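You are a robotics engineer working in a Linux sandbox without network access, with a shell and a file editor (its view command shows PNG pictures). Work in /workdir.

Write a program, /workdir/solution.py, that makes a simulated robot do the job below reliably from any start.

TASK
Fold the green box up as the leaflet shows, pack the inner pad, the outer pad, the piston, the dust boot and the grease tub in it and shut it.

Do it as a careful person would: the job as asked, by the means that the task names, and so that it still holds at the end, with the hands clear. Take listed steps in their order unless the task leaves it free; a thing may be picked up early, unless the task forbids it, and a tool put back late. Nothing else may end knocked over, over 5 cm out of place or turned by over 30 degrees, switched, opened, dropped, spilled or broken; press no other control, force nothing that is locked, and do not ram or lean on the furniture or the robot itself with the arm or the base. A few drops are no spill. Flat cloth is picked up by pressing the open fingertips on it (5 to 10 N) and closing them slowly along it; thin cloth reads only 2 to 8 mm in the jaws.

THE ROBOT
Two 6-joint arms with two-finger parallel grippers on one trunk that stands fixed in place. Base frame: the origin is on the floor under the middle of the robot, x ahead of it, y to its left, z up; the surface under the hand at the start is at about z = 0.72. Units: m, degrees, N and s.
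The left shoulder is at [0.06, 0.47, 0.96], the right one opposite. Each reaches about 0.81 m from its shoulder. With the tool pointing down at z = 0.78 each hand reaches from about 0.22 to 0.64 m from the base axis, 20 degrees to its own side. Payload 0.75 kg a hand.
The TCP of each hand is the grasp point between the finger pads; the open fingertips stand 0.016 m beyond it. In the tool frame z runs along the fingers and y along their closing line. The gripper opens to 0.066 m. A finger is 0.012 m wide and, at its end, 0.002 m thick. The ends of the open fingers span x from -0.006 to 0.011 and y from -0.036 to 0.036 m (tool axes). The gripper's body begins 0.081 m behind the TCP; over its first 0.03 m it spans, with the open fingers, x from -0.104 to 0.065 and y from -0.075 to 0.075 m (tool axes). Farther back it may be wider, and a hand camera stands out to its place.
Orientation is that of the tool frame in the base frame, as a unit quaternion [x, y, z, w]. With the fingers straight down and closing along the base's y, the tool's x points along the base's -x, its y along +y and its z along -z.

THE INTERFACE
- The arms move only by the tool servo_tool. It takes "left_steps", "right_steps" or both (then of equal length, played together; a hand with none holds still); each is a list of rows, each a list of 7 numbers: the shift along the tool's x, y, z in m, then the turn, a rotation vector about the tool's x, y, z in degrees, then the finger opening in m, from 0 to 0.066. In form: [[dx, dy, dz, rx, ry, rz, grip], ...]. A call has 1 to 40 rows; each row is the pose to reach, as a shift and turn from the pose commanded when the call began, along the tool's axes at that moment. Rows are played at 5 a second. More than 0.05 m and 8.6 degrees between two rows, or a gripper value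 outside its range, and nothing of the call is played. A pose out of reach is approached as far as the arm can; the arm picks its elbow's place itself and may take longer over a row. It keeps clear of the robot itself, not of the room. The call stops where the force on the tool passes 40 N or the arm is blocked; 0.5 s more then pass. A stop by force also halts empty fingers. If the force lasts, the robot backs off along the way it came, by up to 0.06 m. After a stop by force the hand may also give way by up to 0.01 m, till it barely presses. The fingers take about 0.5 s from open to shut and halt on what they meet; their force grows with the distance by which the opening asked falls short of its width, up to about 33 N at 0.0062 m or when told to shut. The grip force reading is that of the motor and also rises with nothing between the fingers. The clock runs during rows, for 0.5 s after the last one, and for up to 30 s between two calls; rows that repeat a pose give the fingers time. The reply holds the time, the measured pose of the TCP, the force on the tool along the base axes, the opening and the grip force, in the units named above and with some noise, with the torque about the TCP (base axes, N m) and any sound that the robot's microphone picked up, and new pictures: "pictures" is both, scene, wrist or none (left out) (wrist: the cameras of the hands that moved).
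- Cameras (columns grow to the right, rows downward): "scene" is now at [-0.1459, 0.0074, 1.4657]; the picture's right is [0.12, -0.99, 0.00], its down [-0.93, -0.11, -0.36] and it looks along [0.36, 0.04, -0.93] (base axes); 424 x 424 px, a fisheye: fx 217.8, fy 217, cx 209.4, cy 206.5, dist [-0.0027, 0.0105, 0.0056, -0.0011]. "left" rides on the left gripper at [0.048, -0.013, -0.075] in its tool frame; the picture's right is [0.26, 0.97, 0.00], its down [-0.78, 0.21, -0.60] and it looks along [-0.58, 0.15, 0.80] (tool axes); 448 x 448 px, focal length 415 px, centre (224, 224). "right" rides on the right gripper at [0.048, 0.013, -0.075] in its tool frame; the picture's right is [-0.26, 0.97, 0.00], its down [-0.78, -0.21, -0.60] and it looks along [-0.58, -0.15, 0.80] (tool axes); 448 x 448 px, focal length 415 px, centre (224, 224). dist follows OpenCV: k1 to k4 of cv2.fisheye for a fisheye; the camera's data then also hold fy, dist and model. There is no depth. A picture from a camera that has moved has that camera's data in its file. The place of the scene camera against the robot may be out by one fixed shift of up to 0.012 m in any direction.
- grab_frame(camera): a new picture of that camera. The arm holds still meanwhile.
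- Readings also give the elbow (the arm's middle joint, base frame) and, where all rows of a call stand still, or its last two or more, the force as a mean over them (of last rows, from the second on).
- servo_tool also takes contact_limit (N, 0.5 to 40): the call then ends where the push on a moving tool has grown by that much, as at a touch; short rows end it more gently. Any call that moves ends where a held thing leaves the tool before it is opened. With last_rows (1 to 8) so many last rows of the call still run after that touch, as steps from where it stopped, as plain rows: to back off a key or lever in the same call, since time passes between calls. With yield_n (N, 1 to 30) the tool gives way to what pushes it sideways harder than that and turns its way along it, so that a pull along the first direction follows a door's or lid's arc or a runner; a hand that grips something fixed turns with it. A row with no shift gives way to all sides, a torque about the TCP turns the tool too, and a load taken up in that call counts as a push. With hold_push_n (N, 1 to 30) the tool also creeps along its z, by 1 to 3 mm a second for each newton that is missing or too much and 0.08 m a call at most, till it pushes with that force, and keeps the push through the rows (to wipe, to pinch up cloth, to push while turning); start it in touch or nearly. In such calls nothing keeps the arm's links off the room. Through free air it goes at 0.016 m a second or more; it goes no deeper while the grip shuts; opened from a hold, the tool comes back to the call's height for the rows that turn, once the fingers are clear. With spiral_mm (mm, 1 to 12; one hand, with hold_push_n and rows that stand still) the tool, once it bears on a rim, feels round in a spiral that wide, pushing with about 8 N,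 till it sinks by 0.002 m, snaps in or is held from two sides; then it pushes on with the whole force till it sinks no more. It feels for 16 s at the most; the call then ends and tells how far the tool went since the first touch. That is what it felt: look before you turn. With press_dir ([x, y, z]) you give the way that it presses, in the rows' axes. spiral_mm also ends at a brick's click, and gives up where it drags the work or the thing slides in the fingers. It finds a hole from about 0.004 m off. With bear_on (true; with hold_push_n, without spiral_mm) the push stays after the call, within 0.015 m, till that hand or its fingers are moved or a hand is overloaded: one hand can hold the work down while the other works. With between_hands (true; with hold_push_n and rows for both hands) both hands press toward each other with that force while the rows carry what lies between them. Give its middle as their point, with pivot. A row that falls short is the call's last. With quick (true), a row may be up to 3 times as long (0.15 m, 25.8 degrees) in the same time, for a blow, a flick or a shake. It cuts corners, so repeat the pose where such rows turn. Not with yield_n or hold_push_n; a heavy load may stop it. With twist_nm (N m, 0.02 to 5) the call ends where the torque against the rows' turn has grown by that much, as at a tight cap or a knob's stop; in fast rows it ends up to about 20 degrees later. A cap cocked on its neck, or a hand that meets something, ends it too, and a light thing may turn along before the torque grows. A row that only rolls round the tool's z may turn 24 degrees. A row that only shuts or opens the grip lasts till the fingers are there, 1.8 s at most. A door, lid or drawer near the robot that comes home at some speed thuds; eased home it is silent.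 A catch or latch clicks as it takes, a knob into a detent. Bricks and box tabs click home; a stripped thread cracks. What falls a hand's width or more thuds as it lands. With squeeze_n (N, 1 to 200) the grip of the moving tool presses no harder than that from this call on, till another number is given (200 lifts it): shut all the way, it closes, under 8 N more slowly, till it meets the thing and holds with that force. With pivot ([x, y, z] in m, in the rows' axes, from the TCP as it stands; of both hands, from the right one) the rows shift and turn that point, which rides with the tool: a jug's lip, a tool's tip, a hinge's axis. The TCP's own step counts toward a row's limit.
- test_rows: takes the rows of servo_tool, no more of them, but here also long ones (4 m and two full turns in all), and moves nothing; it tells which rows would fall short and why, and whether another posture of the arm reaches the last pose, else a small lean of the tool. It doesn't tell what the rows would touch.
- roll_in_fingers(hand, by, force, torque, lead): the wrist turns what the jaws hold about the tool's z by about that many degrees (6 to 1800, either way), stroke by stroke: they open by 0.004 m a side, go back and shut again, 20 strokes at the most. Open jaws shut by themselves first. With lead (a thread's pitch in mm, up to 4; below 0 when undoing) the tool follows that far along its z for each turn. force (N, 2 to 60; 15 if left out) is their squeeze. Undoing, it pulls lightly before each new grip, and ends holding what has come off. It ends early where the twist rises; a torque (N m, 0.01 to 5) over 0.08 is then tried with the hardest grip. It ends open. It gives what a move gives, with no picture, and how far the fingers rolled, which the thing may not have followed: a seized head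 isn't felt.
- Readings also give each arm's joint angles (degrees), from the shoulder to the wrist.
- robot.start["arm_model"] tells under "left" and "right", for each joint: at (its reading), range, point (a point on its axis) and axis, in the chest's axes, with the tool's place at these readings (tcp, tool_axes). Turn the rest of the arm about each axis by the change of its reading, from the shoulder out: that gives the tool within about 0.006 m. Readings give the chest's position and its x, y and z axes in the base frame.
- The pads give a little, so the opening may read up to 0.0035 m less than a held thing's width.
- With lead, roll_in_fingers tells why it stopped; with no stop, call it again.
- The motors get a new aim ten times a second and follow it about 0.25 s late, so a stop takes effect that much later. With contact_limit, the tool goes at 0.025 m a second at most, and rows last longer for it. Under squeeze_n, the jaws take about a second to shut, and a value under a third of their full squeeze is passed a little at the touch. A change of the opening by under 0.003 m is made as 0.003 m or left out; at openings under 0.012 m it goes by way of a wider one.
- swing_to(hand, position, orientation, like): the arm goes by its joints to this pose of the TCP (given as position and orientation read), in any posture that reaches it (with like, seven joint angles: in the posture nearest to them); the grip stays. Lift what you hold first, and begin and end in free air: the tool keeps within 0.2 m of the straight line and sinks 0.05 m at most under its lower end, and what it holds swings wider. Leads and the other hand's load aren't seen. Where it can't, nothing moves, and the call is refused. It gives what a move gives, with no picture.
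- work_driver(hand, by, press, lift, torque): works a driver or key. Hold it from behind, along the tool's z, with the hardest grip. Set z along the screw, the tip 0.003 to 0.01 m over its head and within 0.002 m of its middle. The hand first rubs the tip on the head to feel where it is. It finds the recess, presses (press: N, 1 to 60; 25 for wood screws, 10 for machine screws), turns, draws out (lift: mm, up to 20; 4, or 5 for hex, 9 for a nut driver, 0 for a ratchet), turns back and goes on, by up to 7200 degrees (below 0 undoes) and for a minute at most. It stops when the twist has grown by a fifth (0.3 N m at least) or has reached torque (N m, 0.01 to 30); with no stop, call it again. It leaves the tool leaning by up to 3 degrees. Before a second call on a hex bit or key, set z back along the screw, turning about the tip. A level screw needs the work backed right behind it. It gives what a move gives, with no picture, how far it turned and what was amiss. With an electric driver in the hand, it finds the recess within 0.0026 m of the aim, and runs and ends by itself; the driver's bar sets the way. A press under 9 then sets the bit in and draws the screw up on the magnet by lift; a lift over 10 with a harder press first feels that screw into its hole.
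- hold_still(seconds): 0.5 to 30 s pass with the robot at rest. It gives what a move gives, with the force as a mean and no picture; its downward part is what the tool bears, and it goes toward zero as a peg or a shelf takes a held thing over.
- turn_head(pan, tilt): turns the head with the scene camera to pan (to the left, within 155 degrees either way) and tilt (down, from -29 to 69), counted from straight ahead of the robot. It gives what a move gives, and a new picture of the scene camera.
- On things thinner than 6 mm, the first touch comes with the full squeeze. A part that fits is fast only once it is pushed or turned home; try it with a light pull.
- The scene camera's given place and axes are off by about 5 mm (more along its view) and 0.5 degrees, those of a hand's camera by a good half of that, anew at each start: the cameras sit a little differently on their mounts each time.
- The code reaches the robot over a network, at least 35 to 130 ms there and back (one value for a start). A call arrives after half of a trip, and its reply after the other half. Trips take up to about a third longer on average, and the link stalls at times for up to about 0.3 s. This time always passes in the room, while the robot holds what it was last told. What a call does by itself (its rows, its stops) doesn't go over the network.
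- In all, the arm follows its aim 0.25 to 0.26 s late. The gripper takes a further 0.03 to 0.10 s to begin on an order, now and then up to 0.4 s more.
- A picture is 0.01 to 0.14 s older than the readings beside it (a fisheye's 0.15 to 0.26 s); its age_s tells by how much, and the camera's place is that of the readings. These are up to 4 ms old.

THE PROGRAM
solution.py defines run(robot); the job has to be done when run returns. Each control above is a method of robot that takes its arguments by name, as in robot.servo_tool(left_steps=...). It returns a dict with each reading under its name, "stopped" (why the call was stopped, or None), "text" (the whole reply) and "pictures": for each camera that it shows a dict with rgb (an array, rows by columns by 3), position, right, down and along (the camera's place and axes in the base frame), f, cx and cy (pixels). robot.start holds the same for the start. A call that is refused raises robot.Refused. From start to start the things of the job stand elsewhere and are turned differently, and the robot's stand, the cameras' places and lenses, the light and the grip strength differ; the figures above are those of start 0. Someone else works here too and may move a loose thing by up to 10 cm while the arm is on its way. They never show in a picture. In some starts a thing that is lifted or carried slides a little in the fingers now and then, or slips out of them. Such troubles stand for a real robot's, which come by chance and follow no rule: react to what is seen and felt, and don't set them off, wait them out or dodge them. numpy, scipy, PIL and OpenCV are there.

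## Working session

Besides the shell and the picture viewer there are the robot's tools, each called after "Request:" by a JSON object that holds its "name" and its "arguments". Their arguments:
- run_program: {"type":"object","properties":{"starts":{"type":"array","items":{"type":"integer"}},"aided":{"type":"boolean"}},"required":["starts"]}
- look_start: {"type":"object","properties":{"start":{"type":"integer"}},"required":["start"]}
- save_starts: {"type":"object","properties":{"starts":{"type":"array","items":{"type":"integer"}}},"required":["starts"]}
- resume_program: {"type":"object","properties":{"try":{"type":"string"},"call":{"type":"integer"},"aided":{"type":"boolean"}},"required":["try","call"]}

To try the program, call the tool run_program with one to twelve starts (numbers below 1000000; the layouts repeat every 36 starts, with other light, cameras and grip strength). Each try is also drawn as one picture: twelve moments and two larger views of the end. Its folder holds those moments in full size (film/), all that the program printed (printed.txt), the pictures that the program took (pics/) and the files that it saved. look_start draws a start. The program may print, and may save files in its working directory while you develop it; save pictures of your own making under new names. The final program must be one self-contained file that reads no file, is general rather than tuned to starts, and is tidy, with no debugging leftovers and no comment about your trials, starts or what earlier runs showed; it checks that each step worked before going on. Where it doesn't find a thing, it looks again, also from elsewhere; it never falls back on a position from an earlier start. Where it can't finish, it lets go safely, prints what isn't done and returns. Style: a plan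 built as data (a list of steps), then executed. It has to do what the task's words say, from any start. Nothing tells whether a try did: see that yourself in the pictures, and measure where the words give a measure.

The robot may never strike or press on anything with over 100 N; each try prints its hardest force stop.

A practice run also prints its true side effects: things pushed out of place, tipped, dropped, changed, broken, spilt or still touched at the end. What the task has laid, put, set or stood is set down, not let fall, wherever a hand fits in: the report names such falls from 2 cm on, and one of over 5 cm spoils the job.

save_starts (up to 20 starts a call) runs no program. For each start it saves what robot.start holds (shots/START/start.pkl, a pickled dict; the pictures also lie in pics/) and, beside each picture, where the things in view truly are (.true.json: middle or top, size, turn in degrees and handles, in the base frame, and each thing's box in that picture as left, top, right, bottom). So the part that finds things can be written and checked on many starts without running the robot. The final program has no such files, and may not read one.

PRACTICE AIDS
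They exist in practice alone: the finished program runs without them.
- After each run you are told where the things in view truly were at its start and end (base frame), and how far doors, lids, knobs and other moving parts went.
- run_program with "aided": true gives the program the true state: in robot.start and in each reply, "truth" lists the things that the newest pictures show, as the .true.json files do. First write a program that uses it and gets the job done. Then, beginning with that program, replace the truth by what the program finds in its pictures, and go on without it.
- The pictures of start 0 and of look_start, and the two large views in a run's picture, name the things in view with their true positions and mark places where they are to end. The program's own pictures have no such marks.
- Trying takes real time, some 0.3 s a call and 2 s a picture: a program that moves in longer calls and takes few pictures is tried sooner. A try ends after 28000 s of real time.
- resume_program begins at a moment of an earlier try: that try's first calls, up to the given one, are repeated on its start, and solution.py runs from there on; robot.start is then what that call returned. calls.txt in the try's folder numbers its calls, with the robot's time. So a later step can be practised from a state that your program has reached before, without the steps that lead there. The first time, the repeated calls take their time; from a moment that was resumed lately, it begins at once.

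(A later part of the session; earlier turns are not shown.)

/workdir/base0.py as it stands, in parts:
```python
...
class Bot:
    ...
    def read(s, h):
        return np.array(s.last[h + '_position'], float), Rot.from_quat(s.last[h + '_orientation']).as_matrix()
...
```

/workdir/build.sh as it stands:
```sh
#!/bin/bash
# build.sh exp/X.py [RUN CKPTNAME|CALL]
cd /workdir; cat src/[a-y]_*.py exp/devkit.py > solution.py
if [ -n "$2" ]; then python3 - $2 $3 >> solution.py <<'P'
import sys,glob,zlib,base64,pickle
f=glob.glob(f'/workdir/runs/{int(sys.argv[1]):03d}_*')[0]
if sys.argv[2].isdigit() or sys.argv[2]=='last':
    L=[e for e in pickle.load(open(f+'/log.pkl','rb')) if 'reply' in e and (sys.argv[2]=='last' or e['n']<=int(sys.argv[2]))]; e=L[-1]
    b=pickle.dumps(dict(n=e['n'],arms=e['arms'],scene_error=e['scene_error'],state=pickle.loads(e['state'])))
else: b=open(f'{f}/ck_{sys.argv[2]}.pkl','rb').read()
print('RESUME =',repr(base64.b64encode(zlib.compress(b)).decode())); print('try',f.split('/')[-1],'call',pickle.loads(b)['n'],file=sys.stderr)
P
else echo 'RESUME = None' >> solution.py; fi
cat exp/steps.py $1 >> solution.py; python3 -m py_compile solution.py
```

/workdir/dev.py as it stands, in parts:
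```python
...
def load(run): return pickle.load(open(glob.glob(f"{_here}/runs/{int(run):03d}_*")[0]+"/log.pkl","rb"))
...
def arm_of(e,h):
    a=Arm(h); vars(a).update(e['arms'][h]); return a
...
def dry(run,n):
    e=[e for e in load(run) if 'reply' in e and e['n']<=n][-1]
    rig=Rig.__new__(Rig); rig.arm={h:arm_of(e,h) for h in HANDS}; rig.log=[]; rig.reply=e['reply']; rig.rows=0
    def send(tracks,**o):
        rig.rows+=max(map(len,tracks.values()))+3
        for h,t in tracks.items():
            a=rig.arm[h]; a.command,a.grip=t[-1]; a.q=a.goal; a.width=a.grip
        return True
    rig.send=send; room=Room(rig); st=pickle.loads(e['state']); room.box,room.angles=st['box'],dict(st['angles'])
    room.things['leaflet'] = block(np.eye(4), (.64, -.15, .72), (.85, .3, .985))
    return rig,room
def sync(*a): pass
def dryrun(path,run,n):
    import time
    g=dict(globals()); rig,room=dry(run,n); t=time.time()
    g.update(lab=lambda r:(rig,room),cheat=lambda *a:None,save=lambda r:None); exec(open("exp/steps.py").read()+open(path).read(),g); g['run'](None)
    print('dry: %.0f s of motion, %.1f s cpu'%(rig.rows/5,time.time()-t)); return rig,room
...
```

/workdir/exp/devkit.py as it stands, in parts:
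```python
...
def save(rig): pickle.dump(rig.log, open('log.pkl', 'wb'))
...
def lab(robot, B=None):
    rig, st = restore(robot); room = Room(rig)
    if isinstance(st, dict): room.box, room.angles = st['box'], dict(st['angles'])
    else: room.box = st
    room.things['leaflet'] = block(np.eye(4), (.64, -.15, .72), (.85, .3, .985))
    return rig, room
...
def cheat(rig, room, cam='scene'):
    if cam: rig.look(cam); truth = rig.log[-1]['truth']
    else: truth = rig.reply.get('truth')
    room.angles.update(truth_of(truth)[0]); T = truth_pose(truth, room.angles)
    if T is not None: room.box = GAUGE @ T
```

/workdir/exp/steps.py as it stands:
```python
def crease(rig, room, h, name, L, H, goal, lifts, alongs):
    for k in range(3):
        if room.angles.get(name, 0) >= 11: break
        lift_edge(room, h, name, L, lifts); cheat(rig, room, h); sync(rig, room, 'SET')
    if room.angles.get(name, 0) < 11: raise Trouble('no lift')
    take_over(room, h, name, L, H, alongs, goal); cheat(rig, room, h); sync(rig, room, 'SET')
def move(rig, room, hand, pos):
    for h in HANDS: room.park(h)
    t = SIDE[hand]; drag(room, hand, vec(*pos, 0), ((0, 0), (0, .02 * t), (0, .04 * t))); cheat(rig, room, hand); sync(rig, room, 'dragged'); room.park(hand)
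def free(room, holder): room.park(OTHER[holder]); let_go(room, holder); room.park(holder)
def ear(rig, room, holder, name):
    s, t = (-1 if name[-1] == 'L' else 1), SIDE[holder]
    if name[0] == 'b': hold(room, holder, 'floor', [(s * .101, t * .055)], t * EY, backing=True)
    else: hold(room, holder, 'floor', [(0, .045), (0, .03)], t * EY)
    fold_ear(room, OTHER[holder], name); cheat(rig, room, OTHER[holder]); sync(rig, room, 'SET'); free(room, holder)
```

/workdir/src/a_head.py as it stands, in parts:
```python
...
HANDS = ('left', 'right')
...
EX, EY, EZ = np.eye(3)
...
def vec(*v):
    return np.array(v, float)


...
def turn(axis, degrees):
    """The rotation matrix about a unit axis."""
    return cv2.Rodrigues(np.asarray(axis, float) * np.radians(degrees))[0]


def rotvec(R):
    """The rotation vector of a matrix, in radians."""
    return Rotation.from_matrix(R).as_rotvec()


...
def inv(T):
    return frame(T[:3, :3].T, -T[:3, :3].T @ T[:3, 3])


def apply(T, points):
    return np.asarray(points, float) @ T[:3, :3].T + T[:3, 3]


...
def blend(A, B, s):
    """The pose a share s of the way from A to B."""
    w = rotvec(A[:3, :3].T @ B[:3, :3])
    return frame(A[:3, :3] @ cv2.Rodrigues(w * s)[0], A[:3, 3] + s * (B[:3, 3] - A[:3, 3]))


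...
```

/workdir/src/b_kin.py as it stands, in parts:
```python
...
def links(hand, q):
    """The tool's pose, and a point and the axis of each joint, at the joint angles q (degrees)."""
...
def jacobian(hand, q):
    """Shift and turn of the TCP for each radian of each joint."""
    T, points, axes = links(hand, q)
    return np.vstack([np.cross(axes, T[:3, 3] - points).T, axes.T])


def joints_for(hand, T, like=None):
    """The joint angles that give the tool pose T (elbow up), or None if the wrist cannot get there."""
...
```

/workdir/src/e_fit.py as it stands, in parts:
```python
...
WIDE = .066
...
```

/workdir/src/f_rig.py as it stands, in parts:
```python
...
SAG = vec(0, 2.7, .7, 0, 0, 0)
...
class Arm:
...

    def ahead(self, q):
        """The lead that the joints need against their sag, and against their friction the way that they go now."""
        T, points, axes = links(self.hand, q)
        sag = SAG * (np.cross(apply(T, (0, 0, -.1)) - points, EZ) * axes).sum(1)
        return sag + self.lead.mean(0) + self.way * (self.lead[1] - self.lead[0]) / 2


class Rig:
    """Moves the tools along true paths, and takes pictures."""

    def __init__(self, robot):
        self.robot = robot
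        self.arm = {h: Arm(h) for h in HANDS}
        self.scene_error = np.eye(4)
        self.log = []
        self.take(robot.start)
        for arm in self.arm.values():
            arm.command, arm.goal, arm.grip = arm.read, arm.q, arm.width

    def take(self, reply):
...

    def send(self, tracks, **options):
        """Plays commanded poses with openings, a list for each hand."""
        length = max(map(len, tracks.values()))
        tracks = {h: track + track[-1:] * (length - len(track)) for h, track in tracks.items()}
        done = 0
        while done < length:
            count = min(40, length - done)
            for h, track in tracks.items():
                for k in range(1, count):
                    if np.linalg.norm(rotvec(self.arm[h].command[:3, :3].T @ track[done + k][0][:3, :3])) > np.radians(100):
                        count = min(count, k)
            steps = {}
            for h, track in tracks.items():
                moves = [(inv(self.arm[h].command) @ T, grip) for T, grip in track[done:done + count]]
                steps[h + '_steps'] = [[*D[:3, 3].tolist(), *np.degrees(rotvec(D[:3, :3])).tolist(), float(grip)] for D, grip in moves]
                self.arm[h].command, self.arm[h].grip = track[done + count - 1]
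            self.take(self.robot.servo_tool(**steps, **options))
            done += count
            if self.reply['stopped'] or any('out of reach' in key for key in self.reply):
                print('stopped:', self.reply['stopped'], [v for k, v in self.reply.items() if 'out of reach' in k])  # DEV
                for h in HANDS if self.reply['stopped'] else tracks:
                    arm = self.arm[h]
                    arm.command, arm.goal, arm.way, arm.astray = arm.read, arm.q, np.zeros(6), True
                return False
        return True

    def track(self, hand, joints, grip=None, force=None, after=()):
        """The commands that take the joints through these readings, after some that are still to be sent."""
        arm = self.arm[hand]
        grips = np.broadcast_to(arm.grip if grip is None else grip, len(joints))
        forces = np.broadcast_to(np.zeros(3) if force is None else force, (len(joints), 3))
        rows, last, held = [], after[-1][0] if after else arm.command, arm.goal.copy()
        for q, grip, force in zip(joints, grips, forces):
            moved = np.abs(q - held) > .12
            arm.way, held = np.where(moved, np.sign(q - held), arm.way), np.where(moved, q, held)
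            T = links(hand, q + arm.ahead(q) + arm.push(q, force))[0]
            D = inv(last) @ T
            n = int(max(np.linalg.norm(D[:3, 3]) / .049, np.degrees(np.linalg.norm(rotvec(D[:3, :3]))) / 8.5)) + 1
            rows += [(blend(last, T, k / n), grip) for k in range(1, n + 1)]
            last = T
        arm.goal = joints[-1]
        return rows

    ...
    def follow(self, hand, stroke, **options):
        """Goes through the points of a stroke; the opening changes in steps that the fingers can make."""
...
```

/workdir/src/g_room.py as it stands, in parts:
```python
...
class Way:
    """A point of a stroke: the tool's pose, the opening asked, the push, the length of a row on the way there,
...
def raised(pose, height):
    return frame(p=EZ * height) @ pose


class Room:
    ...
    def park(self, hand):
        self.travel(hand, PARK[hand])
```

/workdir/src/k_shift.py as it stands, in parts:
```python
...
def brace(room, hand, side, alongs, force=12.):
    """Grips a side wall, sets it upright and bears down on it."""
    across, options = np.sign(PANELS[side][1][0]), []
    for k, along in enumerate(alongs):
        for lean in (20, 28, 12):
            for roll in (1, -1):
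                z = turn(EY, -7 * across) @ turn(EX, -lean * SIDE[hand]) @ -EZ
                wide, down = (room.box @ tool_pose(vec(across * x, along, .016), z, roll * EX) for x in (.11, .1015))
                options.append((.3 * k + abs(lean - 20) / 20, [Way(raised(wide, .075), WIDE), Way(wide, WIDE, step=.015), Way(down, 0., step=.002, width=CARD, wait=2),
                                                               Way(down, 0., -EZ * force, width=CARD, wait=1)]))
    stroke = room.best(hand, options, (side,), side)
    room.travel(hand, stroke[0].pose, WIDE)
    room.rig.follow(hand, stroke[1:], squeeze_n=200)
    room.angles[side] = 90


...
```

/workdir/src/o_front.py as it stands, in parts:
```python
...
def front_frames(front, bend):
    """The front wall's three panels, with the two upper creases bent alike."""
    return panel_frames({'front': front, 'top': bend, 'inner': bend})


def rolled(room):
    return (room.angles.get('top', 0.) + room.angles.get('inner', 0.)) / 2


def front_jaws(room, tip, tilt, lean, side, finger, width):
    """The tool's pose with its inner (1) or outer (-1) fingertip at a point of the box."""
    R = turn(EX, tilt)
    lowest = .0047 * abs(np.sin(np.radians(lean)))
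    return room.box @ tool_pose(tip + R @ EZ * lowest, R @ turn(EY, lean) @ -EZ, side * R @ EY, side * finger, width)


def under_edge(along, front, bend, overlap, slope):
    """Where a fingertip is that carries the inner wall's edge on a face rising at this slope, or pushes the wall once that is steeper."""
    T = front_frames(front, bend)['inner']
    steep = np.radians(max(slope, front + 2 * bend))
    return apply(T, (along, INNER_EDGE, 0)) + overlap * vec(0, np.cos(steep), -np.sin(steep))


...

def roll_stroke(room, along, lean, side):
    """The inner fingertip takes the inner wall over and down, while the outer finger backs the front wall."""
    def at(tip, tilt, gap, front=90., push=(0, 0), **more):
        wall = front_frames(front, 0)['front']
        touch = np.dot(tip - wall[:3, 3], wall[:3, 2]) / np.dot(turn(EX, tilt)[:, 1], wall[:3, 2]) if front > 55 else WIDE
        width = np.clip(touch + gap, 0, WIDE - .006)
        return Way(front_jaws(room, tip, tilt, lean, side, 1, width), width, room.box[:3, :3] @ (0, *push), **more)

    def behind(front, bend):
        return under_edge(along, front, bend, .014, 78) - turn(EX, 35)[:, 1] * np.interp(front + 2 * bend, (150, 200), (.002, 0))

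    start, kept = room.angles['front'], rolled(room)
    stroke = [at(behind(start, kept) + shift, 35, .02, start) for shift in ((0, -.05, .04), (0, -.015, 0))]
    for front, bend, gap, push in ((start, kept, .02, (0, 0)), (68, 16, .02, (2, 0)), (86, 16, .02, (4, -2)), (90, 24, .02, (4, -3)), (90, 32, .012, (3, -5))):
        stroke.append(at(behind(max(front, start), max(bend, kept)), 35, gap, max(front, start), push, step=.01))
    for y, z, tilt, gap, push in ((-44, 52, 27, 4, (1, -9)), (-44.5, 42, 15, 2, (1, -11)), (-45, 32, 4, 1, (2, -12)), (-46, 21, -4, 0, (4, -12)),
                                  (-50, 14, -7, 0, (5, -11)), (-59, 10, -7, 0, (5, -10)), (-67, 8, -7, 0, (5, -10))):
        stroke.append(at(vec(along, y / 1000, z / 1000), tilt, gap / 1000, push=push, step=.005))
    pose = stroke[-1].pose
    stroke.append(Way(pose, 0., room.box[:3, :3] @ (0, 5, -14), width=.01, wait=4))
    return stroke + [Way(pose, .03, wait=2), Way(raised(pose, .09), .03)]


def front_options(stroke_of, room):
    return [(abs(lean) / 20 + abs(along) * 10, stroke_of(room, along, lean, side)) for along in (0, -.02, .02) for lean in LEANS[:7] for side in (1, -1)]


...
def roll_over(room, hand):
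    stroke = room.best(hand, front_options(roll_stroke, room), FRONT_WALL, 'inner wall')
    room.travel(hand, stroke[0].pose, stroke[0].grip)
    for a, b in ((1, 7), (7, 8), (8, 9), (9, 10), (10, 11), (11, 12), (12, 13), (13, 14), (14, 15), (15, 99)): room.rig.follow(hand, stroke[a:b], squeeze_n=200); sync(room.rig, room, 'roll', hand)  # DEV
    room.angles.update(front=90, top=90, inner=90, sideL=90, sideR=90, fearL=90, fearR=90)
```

Request:
{"name": "resume_program", "arguments": {"try": "036_start34", "call": 277, "aided": true}}

```text
start 34: the program ran to its end; ended at 624 s after 22 calls; force stops 0; side effects: pad box left side is still touched; picture: runs/037_start34/film.png
truly, at the start (base frame, m): green box middle [0.419, 0.02, 0.721], turned -4.0 degrees; inner pad middle [0.285, -0.14, 0.728], turned -55.0 degrees; green box inside top [0.419, 0.022, 0.723], turned -4.0 degrees; outer pad middle [0.587, -0.21, 0.728], turned -152.0 degrees; piston middle [0.32, -0.273, 0.733], turned 165.0 degrees; dust boot middle [0.4, -0.21, 0.728], turned -4.0 degrees; grease tub middle [0.615, -0.116, 0.732], turned -122.0 degrees; green box back wall middle [0.426, 0.12, 0.721], turned to -0.0 degrees (shut 90.0, open 0.0); green box left side middle [0.293, 0.028, 0.721], turned to 0.0 degrees (shut 90.0, open 0.0); green box front wall middle [0.412, -0.081, 0.721], turned to -0.0 degrees (shut 90.0, open 0.0); green box right side middle [0.544, 0.011, 0.721], turned to 0.0 degrees (shut 90.0, open 0.0); green box left back ear middle [0.3, 0.128, 0.721], turned to 0.0 degrees (shut 90.0, open 0.0); green box right back ear middle [0.551, 0.111, 0.721], turned to 0.0 degrees (shut 90.0, open 0.0); green box wall top middle [0.41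, -0.108, 0.721], turned to -0.0 degrees (shut 90.0, open 0.0); green box lid middle [0.432, 0.216, 0.721], turned to 0.0 degrees (shut 90.0, open 0.0); green box left front ear middle [0.286, -0.074, 0.721], turned to -0.0 degrees (shut 90.0, open 0.0)
truly, at the end (base frame, m): green box middle [0.398, 0.0, 0.723], turned -1.0 degrees; inner pad middle [0.284, -0.19, 0.728], turned -43.0 degrees; green box inside top [0.398, 0.001, 0.725], turned -1.0 degrees; outer pad middle [0.587, -0.21, 0.728], turned -152.0 degrees; piston middle [0.32, -0.273, 0.733], turned 165.0 degrees; dust boot middle [0.4, -0.21, 0.728], turned -4.0 degrees; grease tub middle [0.615, -0.116, 0.732], turned -122.0 degrees; green box left side middle [0.297, 0.001, 0.747], turned to 92.0 degrees (shut 90.0, open 0.0); green box inner wall middle [0.397, -0.084, 0.78], turned to 60.5 degrees (shut 90.0, open 0.0); green box wall top middle [0.397, -0.106, 0.767], turned to 41.7 degrees (shut 90.0, open 0.0); green box left front ear middle [0.326, -0.073, 0.748], turned to 89.6 degrees (shut 90.0, open 0.0); green box front wall middle [0.397, -0.092, 0.744], turned to 51.2 degrees (shut 90.0, open 0.0); green box back wall middle [0.399, 0.1, 0.721], turned to 1.3 degrees (shut 90.0, open 0.0); green box right side middle [0.504, -0.001, 0.747], turned to 78.0 degrees (shut 90.0, open 0.0); green box left lid wing middle [0.284, 0.2, 0.722], turned to 1.1 degrees (shut 90.0, open 0.0); green box lid middle [0.4, 0.196, 0.722], turned to 0.0 degrees (shut 90.0, open 0.0)
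truly, parts that move: green box back wall turns from 90 (shut) to 0 (open) degrees: -0 at the start, -0 to 1.3 on the way, 1.3 at the end; green box left side turns from 90 (shut) to 0 (open) degrees: 0 at the start, 0 to 92 on the way, 92 at the end; green box front wall turns from 90 (shut) to 0 (open) degrees: -0 at the start, -0 to 90.6 on the way, 51.2 at the end; green box right side turns from 90 (shut) to 0 (open) degrees: 0 at the start, 0 to 90 on the way, 78 at the end; green box left back ear turns from 90 (shut) to 0 (open) degrees: 0 at the start, 0 to 0 on the way, 0 at the end; green box right back ear turns from 90 (shut) to 0 (open) degrees: 0 at the start, 0 to 0 on the way, 0 at the end; green box wall top turns from 90 (shut) to 0 (open) degrees: -0 at the start, -0 to 75.2 on the way, 41.7 at the end; green box lid turns from 90 (shut) to 0 (open) degrees: 0 at the start, -0.3 to 0 on the way, 0 at the end
floor left [ 0.13 -0.16 -0.98] cost 0.40 slack 17 gap 28 q [49. 38. 80.  2. 49. -2.]
284 dragged    | fearR 90 front 35 inner 3 sideL 80 sideR 77 top 14 | 393 1 721 y0 t0
sideL left [-0.12 -0.21 -0.97] cost 0.73 slack 28 gap 14 q [ 57.  33.  88.  18.  53. -44.]
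inner wall right [ 0.    0.57 -0.82] cost 1.62 slack 13 gap 9 q [ 20.  25. 116.  56.  39. -23.]
289 roll       tip 18 -68 54.4 miss -2.1 -0.9 -0.7 F -8 -10 9 w 50.6 g 0 | fearL 90 fearR 99 front 91 inner 15 sideL 92 sideR 79 top 45 | 395 -1 721 y-1 t0
290 roll       tip 18 -65 41.7 miss -1.9 -2.0 -0.8 F -10 -9 11 w 42.6 g 2 | fearR 105 front 89 inner 18 sideR 86 top 74 | 395 -1 721 y-1 t0
291 roll       tip 18 -66 33.3 miss -2.1 -3.5 -3.9 F -9 -10 10 w 39.0 g 1 | fearR 97 inner 44 sideR 90 top 75 | 395 -1 721 y-1 t0
292 roll       tip 15 -63 23.9 miss -5.4 -0.6 -6.9 F -6 -8 7 w 35.5 g 1 | fearR 91 inner 60 sideR 88 | 395 -1 721 y-1 t0
293 roll       tip 12 -63 11.5 miss -7.8 -0.9 -10.6 F -12 -16 6 w 34.9 g 6 | fearR 90 front 88 inner 74 top 74 | 395 0 721 y-1 t0
stopped: stopped in row 2 (right hand): the held thing left the tool; the commanded pose is now the measured one []
294 roll       tip 13 -64 7.3 miss 0.0 0.0 0.0 F -3 -4 0 w 30.1 g 2 | front 89 inner 84 top 71 | 396 1 721 y0 t0
stopped: stopped in row 2 (right hand): the held thing left the tool; the commanded pose is now the measured one []
295 roll       tip 20 -68 8.0 miss 0.0 0.0 0.0 F -4 -7 1 w 11.8 g 5 | inner 109 top 69 | 399 5 722 y2 t0
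296 roll       tip 20 -70 7.7 miss -0.0 2.3 -1.0 F 18 16 -9 w 11.8 g 4 |  | 398 3 722 y0 t0
297 roll       tip 20 -71 7.8 miss 0.1 1.7 -0.9 F 16 14 -6 w 9.3 g 21 | front 90 inner 111 | 398 3 721 y1 t0
298 roll       tip 19 -69 108.8 miss -1.1 3.3 10.1 F -0 1 -9 w 31.4 g 0 | back 1 fearR 87 front 51 inner 60 sideR 78 top 42 wingL 1 | 398 0 723 y-1 t1
299 SET        |  | 398 0 723 y-1 t1
```

```bash
cd /workdir && cat src/b_kin.py | sed -n 1,51p && cat > /tmp/cmdfit.py <<'E'
from dev import *
D={h:[] for h in HANDS}
for run in (35,36,27,31):
    for e in load(run)[3:]:
        if 'reply' not in e: continue
        for h in HANDS:
            a=arm_of(e,h); r=e['reply']; qc=joints_for(h,a.command,a.q)
            if qc is None: continue
            tau=jacobian(h,a.q).T@np.r_[r[h+'_contact_force'],r[h+'_torque']]
            T,p,ax=links(h,a.q); g=(np.cross(apply(T,(0,0,-.1))-p,EZ)*ax).sum(1)
            D[h].append((qc-a.q,tau,g))
for h in HANDS:
    d,t,g=map(np.array,zip(*D[h]))
    for j in range(6):
        A=np.c_[t[:,j],g[:,j],np.ones(len(d))]; x=np.linalg.lstsq(A,d[:,j],rcond=None)[0]; r=d[:,j]-A@x
        print(h,j,x,'K %.0f'%(57.3/x[0]),'rms %.2f of %.2f'%(r.std(),d[:,j].std()),'mad %.2f'%np.median(abs(r)))
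E
PYTHONPATH=. python3 /tmp/cmdfit.py
```

```text
# ---------------------------------------------------------------- the arms' geometry

UPPER, ELBOW_SET, FORE, HAND = np.hypot(.3, .06), np.degrees(np.arctan2(.06, .3)), .3, .2
Q_LOW, Q_HIGH = vec(-175, -104, 2, -175, -105, -175), vec(175, 70, 178, 175, 126, 175)
SIDE = {'left': 1., 'right': -1.}
SHOULDER = {h: vec(.06, .47 * SIDE[h], .96) for h in HANDS}
MIRROR = np.diag([1., -1., 1.])


def links(hand, q):
    """The tool's pose, and a point and the axis of each joint, at the joint angles q (degrees)."""
    s = SIDE[hand]
    A = turn(EZ, -s * q[0])
    elbow = SHOULDER[hand] + A @ turn(EY, q[1] + ELBOW_SET) @ EZ * UPPER
    B = A @ turn(EY, q[1] + q[2] - 90)
    wrist = elbow + B[:, 0] * FORE
    C = B @ turn(EX, -s * q[3]) @ turn(EY, q[4])
    T = frame(C @ turn(EX, -s * q[5]) @ turn(EY, 90), wrist + C[:, 0] * HAND)
    points = np.array([SHOULDER[hand], SHOULDER[hand], elbow, wrist, wrist, wrist])
    axes = np.array([-s * EZ, A[:, 1], A[:, 1], -s * B[:, 0], C[:, 1], -s * C[:, 0]])
    return T, points, axes


def jacobian(hand, q):
    """Shift and turn of the TCP for each radian of each joint."""
    T, points, axes = links(hand, q)
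    return np.vstack([np.cross(axes, T[:3, 3] - points).T, axes.T])


def joints_for(hand, T, like=None):
    """The joint angles that give the tool pose T (elbow up), or None if the wrist cannot get there."""
    s = SIDE[hand]
    w = T[:3, 3] - T[:3, 2] * HAND - SHOULDER[hand]
    d = np.linalg.norm(w)
    if not .05 < d < UPPER + FORE - 1e-4:
        return None
    q0 = -s * np.degrees(np.arctan2(w[1], w[0]))
    rise = np.degrees(np.arcsin(w[2] / d))
    q1 = 90 - rise - np.degrees(np.arccos((UPPER ** 2 + d * d - FORE ** 2) / (2 * UPPER * d))) - ELBOW_SET
    q2 = 180 + ELBOW_SET - np.degrees(np.arccos((UPPER ** 2 + FORE ** 2 - d * d) / (2 * UPPER * FORE)))
    M = (turn(EZ, -s * q0) @ turn(EY, q1 + q2 - 90)).T @ T[:3, :3] @ turn(EY, -90)
    a, b, c = np.degrees([np.arctan2(M[1, 0], -M[2, 0]), np.arccos(np.clip(M[0, 0], -1, 1)), np.arctan2(M[0, 1], M[0, 2])])
    both = [vec(q0, q1, q2, -s * a, b, -s * c), vec(q0, q1, q2, wrap(180 - s * a), -b, wrap(180 - s * c))]
    return both[0] if like is None else min(both, key=lambda q: np.abs(q - like).sum())


def slack(q):
    """How many degrees the joints have left to their limits; a nearly straight elbow or wrist counts as a limit."""
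    return -90. if q is None else min((q - Q_LOW).min(), (Q_HIGH - q).min(), q[2] - ELBOW_SET - 10, abs(q[4]) - 9)

Traceback (most recent call last):
  File "/tmp/cmdfit.py", line 1, in <module>
    from dev import *
  File "/workdir/dev.py", line 3, in <module>
    for _f in sorted(glob.glob(_here+'/src/[a-y]_*.py')): exec(compile(open(_f).read(),_f,'exec'))
                                                          ~~~~^^^^^^^^^^^^^^^^^^^^^^^^^^^^^^^^^^^^
  File "/workdir/src/a_head.py", line 2, in <module>
    import cv2
ModuleNotFoundError: No module named 'cv2'
```

```bash
cd /workdir && python3 /tmp/cmdfit.py
```

```text
left 0 [-0.251  0.    -0.045] K -229 rms 0.19 of 0.24 mad 0.10
left 1 [-0.261  0.317 -0.935] K -220 rms 0.93 of 1.38 mad 0.39
left 2 [-0.114  4.051  0.792] K -501 rms 0.29 of 0.49 mad 0.16
left 3 [-0.55  -3.401  0.009] K -104 rms 0.24 of 0.32 mad 0.14
left 4 [ -0.027 -17.253  -0.056] K -2092 rms 0.37 of 0.40 mad 0.22
left 5 [-1.446  0.    -0.007] K -40 rms 0.30 of 0.31 mad 0.19
right 0 [-0.217  0.     0.091] K -264 rms 1.04 of 1.05 mad 0.17
right 1 [-0.227 -1.851 -1.913] K -252 rms 0.69 of 1.56 mad 0.37
right 2 [-0.139 -8.495 -2.586] K -414 rms 0.98 of 1.14 mad 0.34
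right 3 [ -0.754 -12.147   0.109] K -76 rms 1.21 of 1.29 mad 0.21
right 4 [-0.073 -3.394  0.009] K -787 rms 0.30 of 0.33 mad 0.16
right 5 [-2.363  0.     0.176] K -24 rms 2.25 of 2.25 mad 0.23
```

```bash
cd /workdir && sed -i 's/turn(EY, -7 \* across)/turn(EY, -2.5 * across)/' src/k_shift.py && python3 - <<'E'
s=open('src/o_front.py').read()
s=s.replace("""(1, -11)), (-45, 32, 4, 1, (2, -12)), (-46, 21, -4, 0, (4, -12)),
                                  (-50, 14, -7, 0, (5, -11)), (-59, 10, -7, 0, (5, -10)), (-67, 8, -7, 0, (5, -10))):""","""(1, -9)), (-45, 32, 4, 1, (2, -8)), (-46, 23, -4, 0, (4, -7)),
                                  (-51, 17, -7, 0, (5, -6)), (-59, 13, -7, 0, (5, -6)), (-67, 12, -7, 0, (5, -7))):""")
s=s.replace("(0, 5, -14), width=.01","(0, 5, -12), width=.01")
open('src/o_front.py','w').write(s)
E
cat > exp/c7.py <<'E'
def run(robot):
    rig, room = lab(robot)
    try:
        room.park('left'); brace(room, 'left', 'sideL', (.04, .025))
        roll_over(room, 'right'); cheat(rig, room, 'right'); sync(rig, room, 'SET')
    except Trouble as e: print('TROUBLE', e)
    finally:
        save(rig)
E
./build.sh exp/c7.py 37 284; grep -n "grab" runs/037*/calls.txt | tail -3
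```

```text
253:253 518.6 s grab_frame
284:284 589.9 s grab_frame
299:299 623.9 s grab_frametry 037_start34 call 283
```

Request:
{"name": "resume_program", "arguments": {"try": "037_start34", "call": 283, "aided": true}}

```text
start 34: the program ran to its end; ended at 622 s after 15 calls; force stops 0; side effects: pad box left side is still touched; picture: runs/038_start34/film.png
truly, at the start (base frame, m): green box middle [0.419, 0.02, 0.721], turned -4.0 degrees; inner pad middle [0.285, -0.14, 0.728], turned -55.0 degrees; green box inside top [0.419, 0.022, 0.723], turned -4.0 degrees; outer pad middle [0.587, -0.21, 0.728], turned -152.0 degrees; piston middle [0.32, -0.273, 0.733], turned 165.0 degrees; dust boot middle [0.4, -0.21, 0.728], turned -4.0 degrees; grease tub middle [0.615, -0.116, 0.732], turned -122.0 degrees; green box back wall middle [0.426, 0.12, 0.721], turned to -0.0 degrees (shut 90.0, open 0.0); green box left side middle [0.293, 0.028, 0.721], turned to 0.0 degrees (shut 90.0, open 0.0); green box front wall middle [0.412, -0.081, 0.721], turned to -0.0 degrees (shut 90.0, open 0.0); green box right side middle [0.544, 0.011, 0.721], turned to 0.0 degrees (shut 90.0, open 0.0); green box left back ear middle [0.3, 0.128, 0.721], turned to 0.0 degrees (shut 90.0, open 0.0); green box right back ear middle [0.551, 0.111, 0.721], turned to 0.0 degrees (shut 90.0, open 0.0); green box wall top middle [0.41, -0.108, 0.721], turned to -0.0 degrees (shut 90.0, open 0.0); green box lid middle [0.432, 0.216, 0.721], turned to 0.0 degrees (shut 90.0, open 0.0); green box left front ear middle [0.286, -0.074, 0.721], turned to -0.0 degrees (shut 90.0, open 0.0)
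truly, at the end (base frame, m): green box middle [0.394, -0.003, 0.721], turned -1.0 degrees; inner pad middle [0.284, -0.19, 0.728], turned -43.0 degrees; outer pad middle [0.587, -0.21, 0.728], turned -152.0 degrees; piston middle [0.32, -0.273, 0.733], turned 165.0 degrees; dust boot middle [0.4, -0.21, 0.728], turned -4.0 degrees; grease tub middle [0.615, -0.116, 0.732], turned -122.0 degrees; green box left side middle [0.293, 0.0, 0.746], turned to 91.9 degrees (shut 90.0, open 0.0); green box left back ear middle [0.322, 0.072, 0.744], turned to 90.6 degrees (shut 90.0, open 0.0); green box inner wall middle [0.391, -0.089, 0.781], turned to 30.9 degrees (shut 90.0, open 0.0); green box wall top middle [0.391, -0.108, 0.763], turned to 55.6 degrees (shut 90.0, open 0.0); green box front wall middle [0.391, -0.094, 0.741], turned to 51.8 degrees (shut 90.0, open 0.0); green box right front ear middle [0.47, -0.079, 0.751], turned to 87.8 degrees (shut 90.0, open 0.0); green box left front ear middle [0.32, -0.074, 0.745], turned to 89.5 degrees (shut 90.0, open 0.0); green box back wall middle [0.396, 0.098, 0.721], turned to 0.1 degrees (shut 90.0, open 0.0); green box right side middle [0.5, -0.005, 0.745], turned to 78.0 degrees (shut 90.0, open 0.0); green box left lid wing middle [0.283, 0.199, 0.722], turned to 0.3 degrees (shut 90.0, open 0.0)
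truly, parts that move: green box back wall turns from 90 (shut) to 0 (open) degrees: -0 at the start, -0 to 0.1 on the way, 0.1 at the end; green box left side turns from 90 (shut) to 0 (open) degrees: 0 at the start, 0 to 92 on the way, 91.9 at the end; green box front wall turns from 90 (shut) to 0 (open) degrees: -0 at the start, -0 to 90.6 on the way, 51.8 at the end; green box right side turns from 90 (shut) to 0 (open) degrees: 0 at the start, 0 to 91.7 on the way, 78 at the end; green box left back ear turns from 90 (shut) to 0 (open) degrees: 0 at the start, 0 to 90.7 on the way, 90.6 at the end; green box right back ear turns from 90 (shut) to 0 (open) degrees: 0 at the start, 0 to 0 on the way, 0 at the end; green box wall top turns from 90 (shut) to 0 (open) degrees: -0 at the start, -0 to 98.4 on the way, 55.6 at the end; green box lid turns from 90 (shut) to 0 (open) degrees: 0 at the start, -0.1 to 0 on the way, -0 at the end
sideL left [-0.04 -0.21 -0.98] cost 0.72 slack 29 gap 15 q [ 59.  32.  91.  13.  49. -39.]
inner wall right [ 0.    0.57 -0.82] cost 0.26 slack 14 gap 17 q [ 20.  25. 116.  56.  39. -23.]
288 roll       tip 17 -68 54.6 miss -2.8 -0.8 -0.5 F -8 -10 10 w 50.6 g 0 | bearL 91 fearL 90 front 91 inner 15 sideL 92 sideR 79 top 45 | 393 -1 721 y-1 t0
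289 roll       tip 17 -65 40.1 miss -2.5 -2.3 -2.3 F -9 -9 10 w 42.6 g 2 | front 88 inner 16 sideR 88 top 79 | 393 -1 721 y-1 t0
290 roll       tip 18 -65 36.5 miss -2.1 -2.4 -0.7 F -11 -12 11 w 39.4 g 1 | inner 21 sideR 92 top 88 | 393 -1 721 y-1 t0
291 roll       tip 19 -62 36.2 miss -1.2 0.0 5.4 F -13 -17 16 w 36.8 g 3 | front 89 inner 28 top 86 | 393 -1 721 y-1 t0
292 roll       tip 19 -61 25.4 miss -0.7 1.4 1.3 F -11 -15 7 w 36.2 g 3 | fearL 92 front 91 inner 34 sideR 90 top 98 | 394 0 721 y0 t0
293 roll       tip 20 -64 23.2 miss -0.1 0.4 4.5 F -11 -20 13 w 28.2 g 7 | inner 47 | 394 0 721 y0 t0
294 roll       tip 21 -66 21.5 miss 1.2 2.6 7.4 F 10 11 6 w 22.1 g 12 | inner 58 | 395 1 721 y1 t0
295 roll       tip 21 -66 21.6 miss 1.2 6.6 8.9 F 9 10 4 w 21.4 g 20 | inner 59 | 395 1 721 y1 t0
296 roll       tip 21 -66 21.5 miss 1.1 6.5 8.9 F -6 -11 5 w 21.4 g 19 |  | 395 1 721 y1 t0
297 roll       tip 18 -73 98.5 miss -1.7 -0.9 -4.1 F -0 0 -8 w 30.4 g 0 | fearL 90 front 52 inner 31 sideR 78 top 56 | 394 -3 721 y-1 t0
298 SET        |  | 394 -3 721 y-1 t0
```

```bash
cd /workdir && cat > exp/c7.py <<'E'
def run(robot):
    rig, room = lab(robot)
    def at(y, z, push, grip=None, tilt=-7, **more):
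        w = (y + 78) / 1000
        return Way(front_jaws(room, vec(.02, y / 1000, z / 1000), tilt, 0, 1, 1, w), w if grip is None else grip, room.box[:3, :3] @ (0, *push), step=.005, **more)
    try:
        for st in ([at(-43, 16, (4, -6))], [at(-42, 8, (4, -3), wait=1)], [at(-42, 8, (4, 0), wait=1)], [at(-52, 8, (5, 0))], [at(-60, 8, (5, 0))], [at(-68, 8, (5, 0), 0., wait=3)], [at(-68, 8, (5, -12), 0., wait=3)]):
            rig.follow('right', st); sync(rig, room, 'roll', 'right')
        p = rig.arm['right'].aim
        rig.follow('right', [Way(p, .03, wait=2), Way(raised(p, .09), .03)]); sync(rig, room, 'roll', 'right'); cheat(rig, room, 'right'); sync(rig, room, 'SET')
    except Trouble as e: print('TROUBLE', e)
    finally:
        save(rig)
E
./build.sh exp/c7.py 38 292; python3 -c "
from dev import *
rig,room=dry(38,292); print((inv(room.box)@rig.arm['right'].aim).round(2)); print(front_jaws(room, vec(.02, 0,0), -7, 0, 1, 1, .03).round(2))"
```

```text
[[-1.   -0.    0.    0.02]
 [-0.    1.   -0.07 -0.06]
 [-0.   -0.07 -1.    0.04]
 [ 0.    0.    0.    1.  ]]
[[-1.    0.01 -0.    0.41]
 [ 0.01  0.99 -0.12 -0.01]
 [ 0.   -0.12 -0.99  0.74]
 [ 0.    0.    0.    1.  ]]try 038_start34 call 292
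```

Request:
{"name": "resume_program", "arguments": {"try": "038_start34", "call": 292, "aided": true}}

```text
start 34: the program ran to its end; ended at 627 s after 9 calls; force stops 0; side effects: pad box left side is still touched; picture: runs/039_start34/film.png
truly, at the start (base frame, m): green box middle [0.419, 0.02, 0.721], turned -4.0 degrees; inner pad middle [0.285, -0.14, 0.728], turned -55.0 degrees; green box inside top [0.419, 0.022, 0.723], turned -4.0 degrees; outer pad middle [0.587, -0.21, 0.728], turned -152.0 degrees; piston middle [0.32, -0.273, 0.733], turned 165.0 degrees; dust boot middle [0.4, -0.21, 0.728], turned -4.0 degrees; grease tub middle [0.615, -0.116, 0.732], turned -122.0 degrees; green box back wall middle [0.426, 0.12, 0.721], turned to -0.0 degrees (shut 90.0, open 0.0); green box left side middle [0.293, 0.028, 0.721], turned to 0.0 degrees (shut 90.0, open 0.0); green box front wall middle [0.412, -0.081, 0.721], turned to -0.0 degrees (shut 90.0, open 0.0); green box right side middle [0.544, 0.011, 0.721], turned to 0.0 degrees (shut 90.0, open 0.0); green box left back ear middle [0.3, 0.128, 0.721], turned to 0.0 degrees (shut 90.0, open 0.0); green box right back ear middle [0.551, 0.111, 0.721], turned to 0.0 degrees (shut 90.0, open 0.0); green box wall top middle [0.41, -0.108, 0.721], turned to -0.0 degrees (shut 90.0, open 0.0); green box lid middle [0.432, 0.216, 0.721], turned to 0.0 degrees (shut 90.0, open 0.0); green box left front ear middle [0.286, -0.074, 0.721], turned to -0.0 degrees (shut 90.0, open 0.0)
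truly, at the end (base frame, m): green box middle [0.395, -0.001, 0.722], turned 0.0 degrees; inner pad middle [0.284, -0.19, 0.728], turned -43.0 degrees; green box inside top [0.395, 0.001, 0.724], turned 0.0 degrees; outer pad middle [0.587, -0.21, 0.728], turned -152.0 degrees; piston middle [0.32, -0.273, 0.733], turned 165.0 degrees; dust boot middle [0.4, -0.21, 0.728], turned -4.0 degrees; grease tub middle [0.615, -0.116, 0.732], turned -122.0 degrees; green box left side middle [0.294, 0.0, 0.746], turned to 91.8 degrees (shut 90.0, open 0.0); green box inner wall middle [0.394, -0.086, 0.782], turned to 32.3 degrees (shut 90.0, open 0.0); green box wall top middle [0.394, -0.106, 0.764], turned to 57.0 degrees (shut 90.0, open 0.0); green box front wall middle [0.394, -0.092, 0.742], turned to 52.1 degrees (shut 90.0, open 0.0); green box right front ear middle [0.472, -0.076, 0.752], turned to 87.6 degrees (shut 90.0, open 0.0); green box back wall middle [0.396, 0.1, 0.722], turned to 0.4 degrees (shut 90.0, open 0.0); green box right side middle [0.502, -0.002, 0.746], turned to 78.0 degrees (shut 90.0, open 0.0); green box left lid wing middle [0.281, 0.199, 0.722], turned to 0.8 degrees (shut 90.0, open 0.0); green box lid middle [0.397, 0.195, 0.722], turned to -0.0 degrees (shut 90.0, open 0.0)
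truly, parts that move: green box back wall turns from 90 (shut) to 0 (open) degrees: -0 at the start, -0 to 0.4 on the way, 0.4 at the end; green box left side turns from 90 (shut) to 0 (open) degrees: 0 at the start, 0 to 92 on the way, 91.8 at the end; green box front wall turns from 90 (shut) to 0 (open) degrees: -0 at the start, -0 to 90.6 on the way, 52.1 at the end; green box right side turns from 90 (shut) to 0 (open) degrees: 0 at the start, 0 to 91.7 on the way, 78 at the end; green box left back ear turns from 90 (shut) to 0 (open) degrees: 0 at the start, 0 to 0 on the way, 0 at the end; green box right back ear turns from 90 (shut) to 0 (open) degrees: 0 at the start, 0 to 0 on the way, 0 at the end; green box wall top turns from 90 (shut) to 0 (open) degrees: -0 at the start, -0 to 98.4 on the way, 57 at the end; green box lid turns from 90 (shut) to 0 (open) degrees: 0 at the start, -0.1 to 0 on the way, -0 at the end
293 roll       tip 20 -61 19.6 miss -0.1 -0.4 1.5 F -12 -22 11 w 36.5 g 5 | fearR 92 front 91 inner 41 sideL 92 sideR 90 top 98 | 394 0 721 y0 t0
294 roll       tip 23 -59 16.9 miss 2.5 0.9 6.7 F -3 -9 13 w 36.5 g 5 | inner 43 | 395 1 721 y1 t0
295 roll       tip 23 -59 16.8 miss 2.8 1.1 6.6 F -3 -9 11 w 36.8 g 6 |  | 395 2 721 y1 t0
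stopped: stopped in row 2 (right hand): the held thing left the tool; the commanded pose is now the measured one []
296 roll       tip 25 -63 16.9 miss 0.0 0.0 0.0 F -7 -10 -0 w 24.6 g 6 | inner 58 | 396 4 721 y2 t0
297 roll       tip 25 -63 19.0 miss 4.9 6.4 9.9 F 16 15 -9 w 24.0 g 11 | fearR 91 | 396 4 723 y2 t1
298 roll       tip 23 -64 18.9 miss 3.4 8.8 10.3 F 17 19 -9 w 23.0 g 19 | inner 60 top 97 | 395 2 722 y1 t0
299 roll       tip 23 -65 18.1 miss 2.7 8.2 9.5 F 7 6 0 w 23.0 g 19 |  | 395 2 722 y1 t0
300 roll       tip 22 -71 108.1 miss 2.4 1.7 9.5 F 0 0 -8 w 28.5 g 0 | fearR 88 front 52 inner 32 sideR 78 top 57 | 395 -1 722 y0 t0
301 SET        |  | 395 -1 722 y0 t0
```

```bash
cd /workdir && python3 - <<'E'
s=open('src/f_rig.py').read()
a=s.index("    def send(self"); b=s.index("    def track(self")
s=s[:a]+'''    def send(self, tracks, **options):
        """Plays commanded poses with openings, a list for each hand. Card that gives way between the fingers does not end it."""
        length = max(map(len, tracks.values()))
        tracks = {h: track + track[-1:] * (length - len(track)) for h, track in tracks.items()}
        done, slips = 0, 0
        while done < length:
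            count = min(40, length - done)
            for h, track in tracks.items():
                for k in range(1, count):
                    if np.linalg.norm(rotvec(self.arm[h].command[:3, :3].T @ track[done + k][0][:3, :3])) > np.radians(100):
                        count = min(count, k)
            steps = {}
            for h, track in tracks.items():
                moves = [(inv(self.arm[h].command) @ T, grip) for T, grip in track[done:done + count]]
                steps[h + '_steps'] = [[*D[:3, 3].tolist(), *np.degrees(rotvec(D[:3, :3])).tolist(), float(grip)] for D, grip in moves]
                self.arm[h].command, self.arm[h].grip = track[done + count - 1]
            self.take(self.robot.servo_tool(**steps, **options))
            stopped = self.reply['stopped']
            if stopped or any('out of reach' in key for key in self.reply): print('stopped:', stopped, [v for k, v in self.reply.items() if 'out of reach' in k])  # DEV
            if stopped and 'left the tool' in stopped and not self.carrying and slips < 4:
                row = done + max(0, int(re.search(r'\\d+', stopped)[0]) - 2)
                rest = {h: tracks[h][row:] if h in tracks else [(arm.command, arm.grip)] for h, arm in self.arm.items()}
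                for h, arm in self.arm.items():
                    arm.command = arm.resting()
                    rest[h] = between(arm.command, *rest[h][0]) + rest[h][1:]
                length = max(map(len, rest.values()))
                tracks, done, slips = {h: track + track[-1:] * (length - len(track)) for h, track in rest.items()}, 0, slips + 1
            elif stopped or any('out of reach' in key for key in self.reply):
                for h in HANDS if stopped else tracks:
                    arm = self.arm[h]
                    arm.command, arm.goal, arm.way, arm.astray = arm.resting(), arm.q, np.zeros(6), True
                return False
            else:
                done += count
        return True

'''+s[b:]
s=s.replace("""            D = inv(last) @ T
            n = int(max(np.linalg.norm(D[:3, 3]) / .049, np.degrees(np.linalg.norm(rotvec(D[:3, :3]))) / 8.5)) + 1
            rows += [(blend(last, T, k / n), grip) for k in range(1, n + 1)]
""","""            rows += between(last, T, grip)
""")
s=s.replace('''class Rig:
''','''def between(A, B, grip):
    """As few rows as will take the tool from one commanded pose to another."""
    D = inv(A) @ B
    n = int(max(np.linalg.norm(D[:3, 3]) / .049, np.degrees(np.linalg.norm(rotvec(D[:3, :3]))) / 8.5)) + 1
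    return [(blend(A, B, k / n), grip) for k in range(1, n + 1)]


class Rig:
''')
s=s.replace('''    def ahead(self, q):
        """The lead that the joints need against their sag, and against their friction the way that they go now."""
        T, points, axes = links(self.hand, q)
        sag = SAG * (np.cross(apply(T, (0, 0, -.1)) - points, EZ) * axes).sum(1)
        return sag + self.lead.mean(0) + self.way * (self.lead[1] - self.lead[0]) / 2
''','''    def sag(self, q):
        T, points, axes = links(self.hand, q)
        return SAG * (np.cross(apply(T, (0, 0, -.1)) - points, EZ) * axes).sum(1)

    def ahead(self, q):
        """The lead that the joints need against their sag, and against their friction the way that they go now."""
        return self.sag(q) + self.lead.mean(0) + self.way * (self.lead[1] - self.lead[0]) / 2

    def resting(self):
        """The command that a stop leaves behind: it holds the arm where it is."""
        return links(self.hand, self.q + self.sag(self.q))[0]
''')
s=s.replace("        self.scene_error = np.eye(4)\n        self.log","        self.scene_error, self.carrying = np.eye(4), False\n        self.log")
open('src/f_rig.py','w').write(s)
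s=open('src/a_head.py').read()
if 'import re' not in s: open('src/a_head.py','w').write('import re\n\n'+s)
s=open('src/o_front.py').read()
a=s.index("def roll_stroke"); b=s.index("def front_options")
s=s[:a]+'''def roll_stroke(room, along, lean, side):
    """The inner fingertip takes the inner wall over and down, while the outer finger backs the front wall.
    The tip starts near the edge and creeps toward the crease, so that both creases bend and the tabs pass over the floor."""
    def at(front, bend, shift=(0, 0, 0), step=.01):
        angle = front + 2 * bend
        tilt = np.interp(angle, (165, 205, 240), (35, 10, -6))
        R, wall = turn(EX, tilt), front_frames(front, 0)['front']
        tip = under_edge(along, front, bend, np.interp(angle, (70, 130, 160, 270), (.012, .005, .004, .016)), 113 - tilt) + shift
        tip = tip - R[:, 1] * np.interp(angle, (150, 200), (.002, 0))
        touch = np.dot(tip - wall[:3, 3], wall[:3, 2]) / np.dot(R[:, 1], wall[:3, 2]) if front > 55 else WIDE
        width = np.clip(touch + np.interp(angle, (130, 180), (.01, 0)), 0, WIDE - .002)
        push = [np.interp(angle, (60, 120, 160, 200, 240, 270), sizes) for sizes in ((0, 4, 2, 1, 4, 5), (0, -2, -5, -6, -4, 0))]
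        return Way(front_jaws(room, tip, tilt, lean, side, 1, width), width, room.box[:3, :3] @ (0, *push), step)

    start, kept = room.angles['front'], rolled(room)
    stroke = [at(start, kept, shift, .025) for shift in ((0, -.05, .04), (0, -.015, 0))]
    stroke += [at(max(front, start), max(bend, kept)) for front, bend in ((0, 0), (68, 16), (86, 16), (90, 24), (90, 32))]
    stroke += [at(90, bend, step=.008) for bend in np.linspace(38, 90, 14)]
    pose = stroke[-1].pose
    stroke.append(Way(pose, 0., room.box[:3, :3] @ (0, 5, 0), width=.01, wait=3))
    stroke.append(Way(pose, 0., room.box[:3, :3] @ (0, 5, -28), width=.01, wait=3))
    return stroke + [Way(pose, .03, wait=2), Way(raised(pose, .09), .03)]


'''+s[b:]
s=s.replace("((1, 7), (7, 8), (8, 9), (9, 10), (10, 11), (11, 12), (12, 13), (13, 14), (14, 15), (15, 99)): room.rig.follow(hand, stroke[a:b], squeeze_n=200)","((1, 7), (7, 10), (10, 13), (13, 16), (16, 19), (19, 22), (22, 23), (23, 99)): room.rig.follow(hand, stroke[a:b], squeeze_n=18 if a==22 else 200)")
open('src/o_front.py','w').write(s)
s=open('src/k_shift.py').read()
s=s.replace("(.11, .1015)","(.11, .1035)").replace("along, .016)","along, .03)").replace("-2.5 * across","0")
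open('src/k_shift.py','w').write(s)
E
cat > exp/c7.py <<'E'
def run(robot):
    rig, room = lab(robot)
    try:
        room.park('left'); brace(room, 'left', 'sideL', (.04, .025))
        roll_over(room, 'right'); cheat(rig, room, 'right'); sync(rig, room, 'SET')
    except Trouble as e: print('TROUBLE', e)
    finally:
        save(rig)
E
sed -i 's/rig.log=\[\];/rig.log=[]; rig.carrying=False;/' dev.py
python3 -c "
from dev import *
dryrun('exp/c7.py',37,283)" && ./build.sh exp/c7.py 37 283
```

```text
sideL left [-0.   -0.34 -0.94] cost 0.33 slack 20 gap 17 q [ 58.  26.  99.  19.  39. -45.]
inner wall right [ 0.    0.57 -0.82] cost 0.02 slack 18 gap 16 q [ 21.  22. 121.  59.  38. -25.]
dry: 30 s of motion, 0.3 s cputry 037_start34 call 283
```

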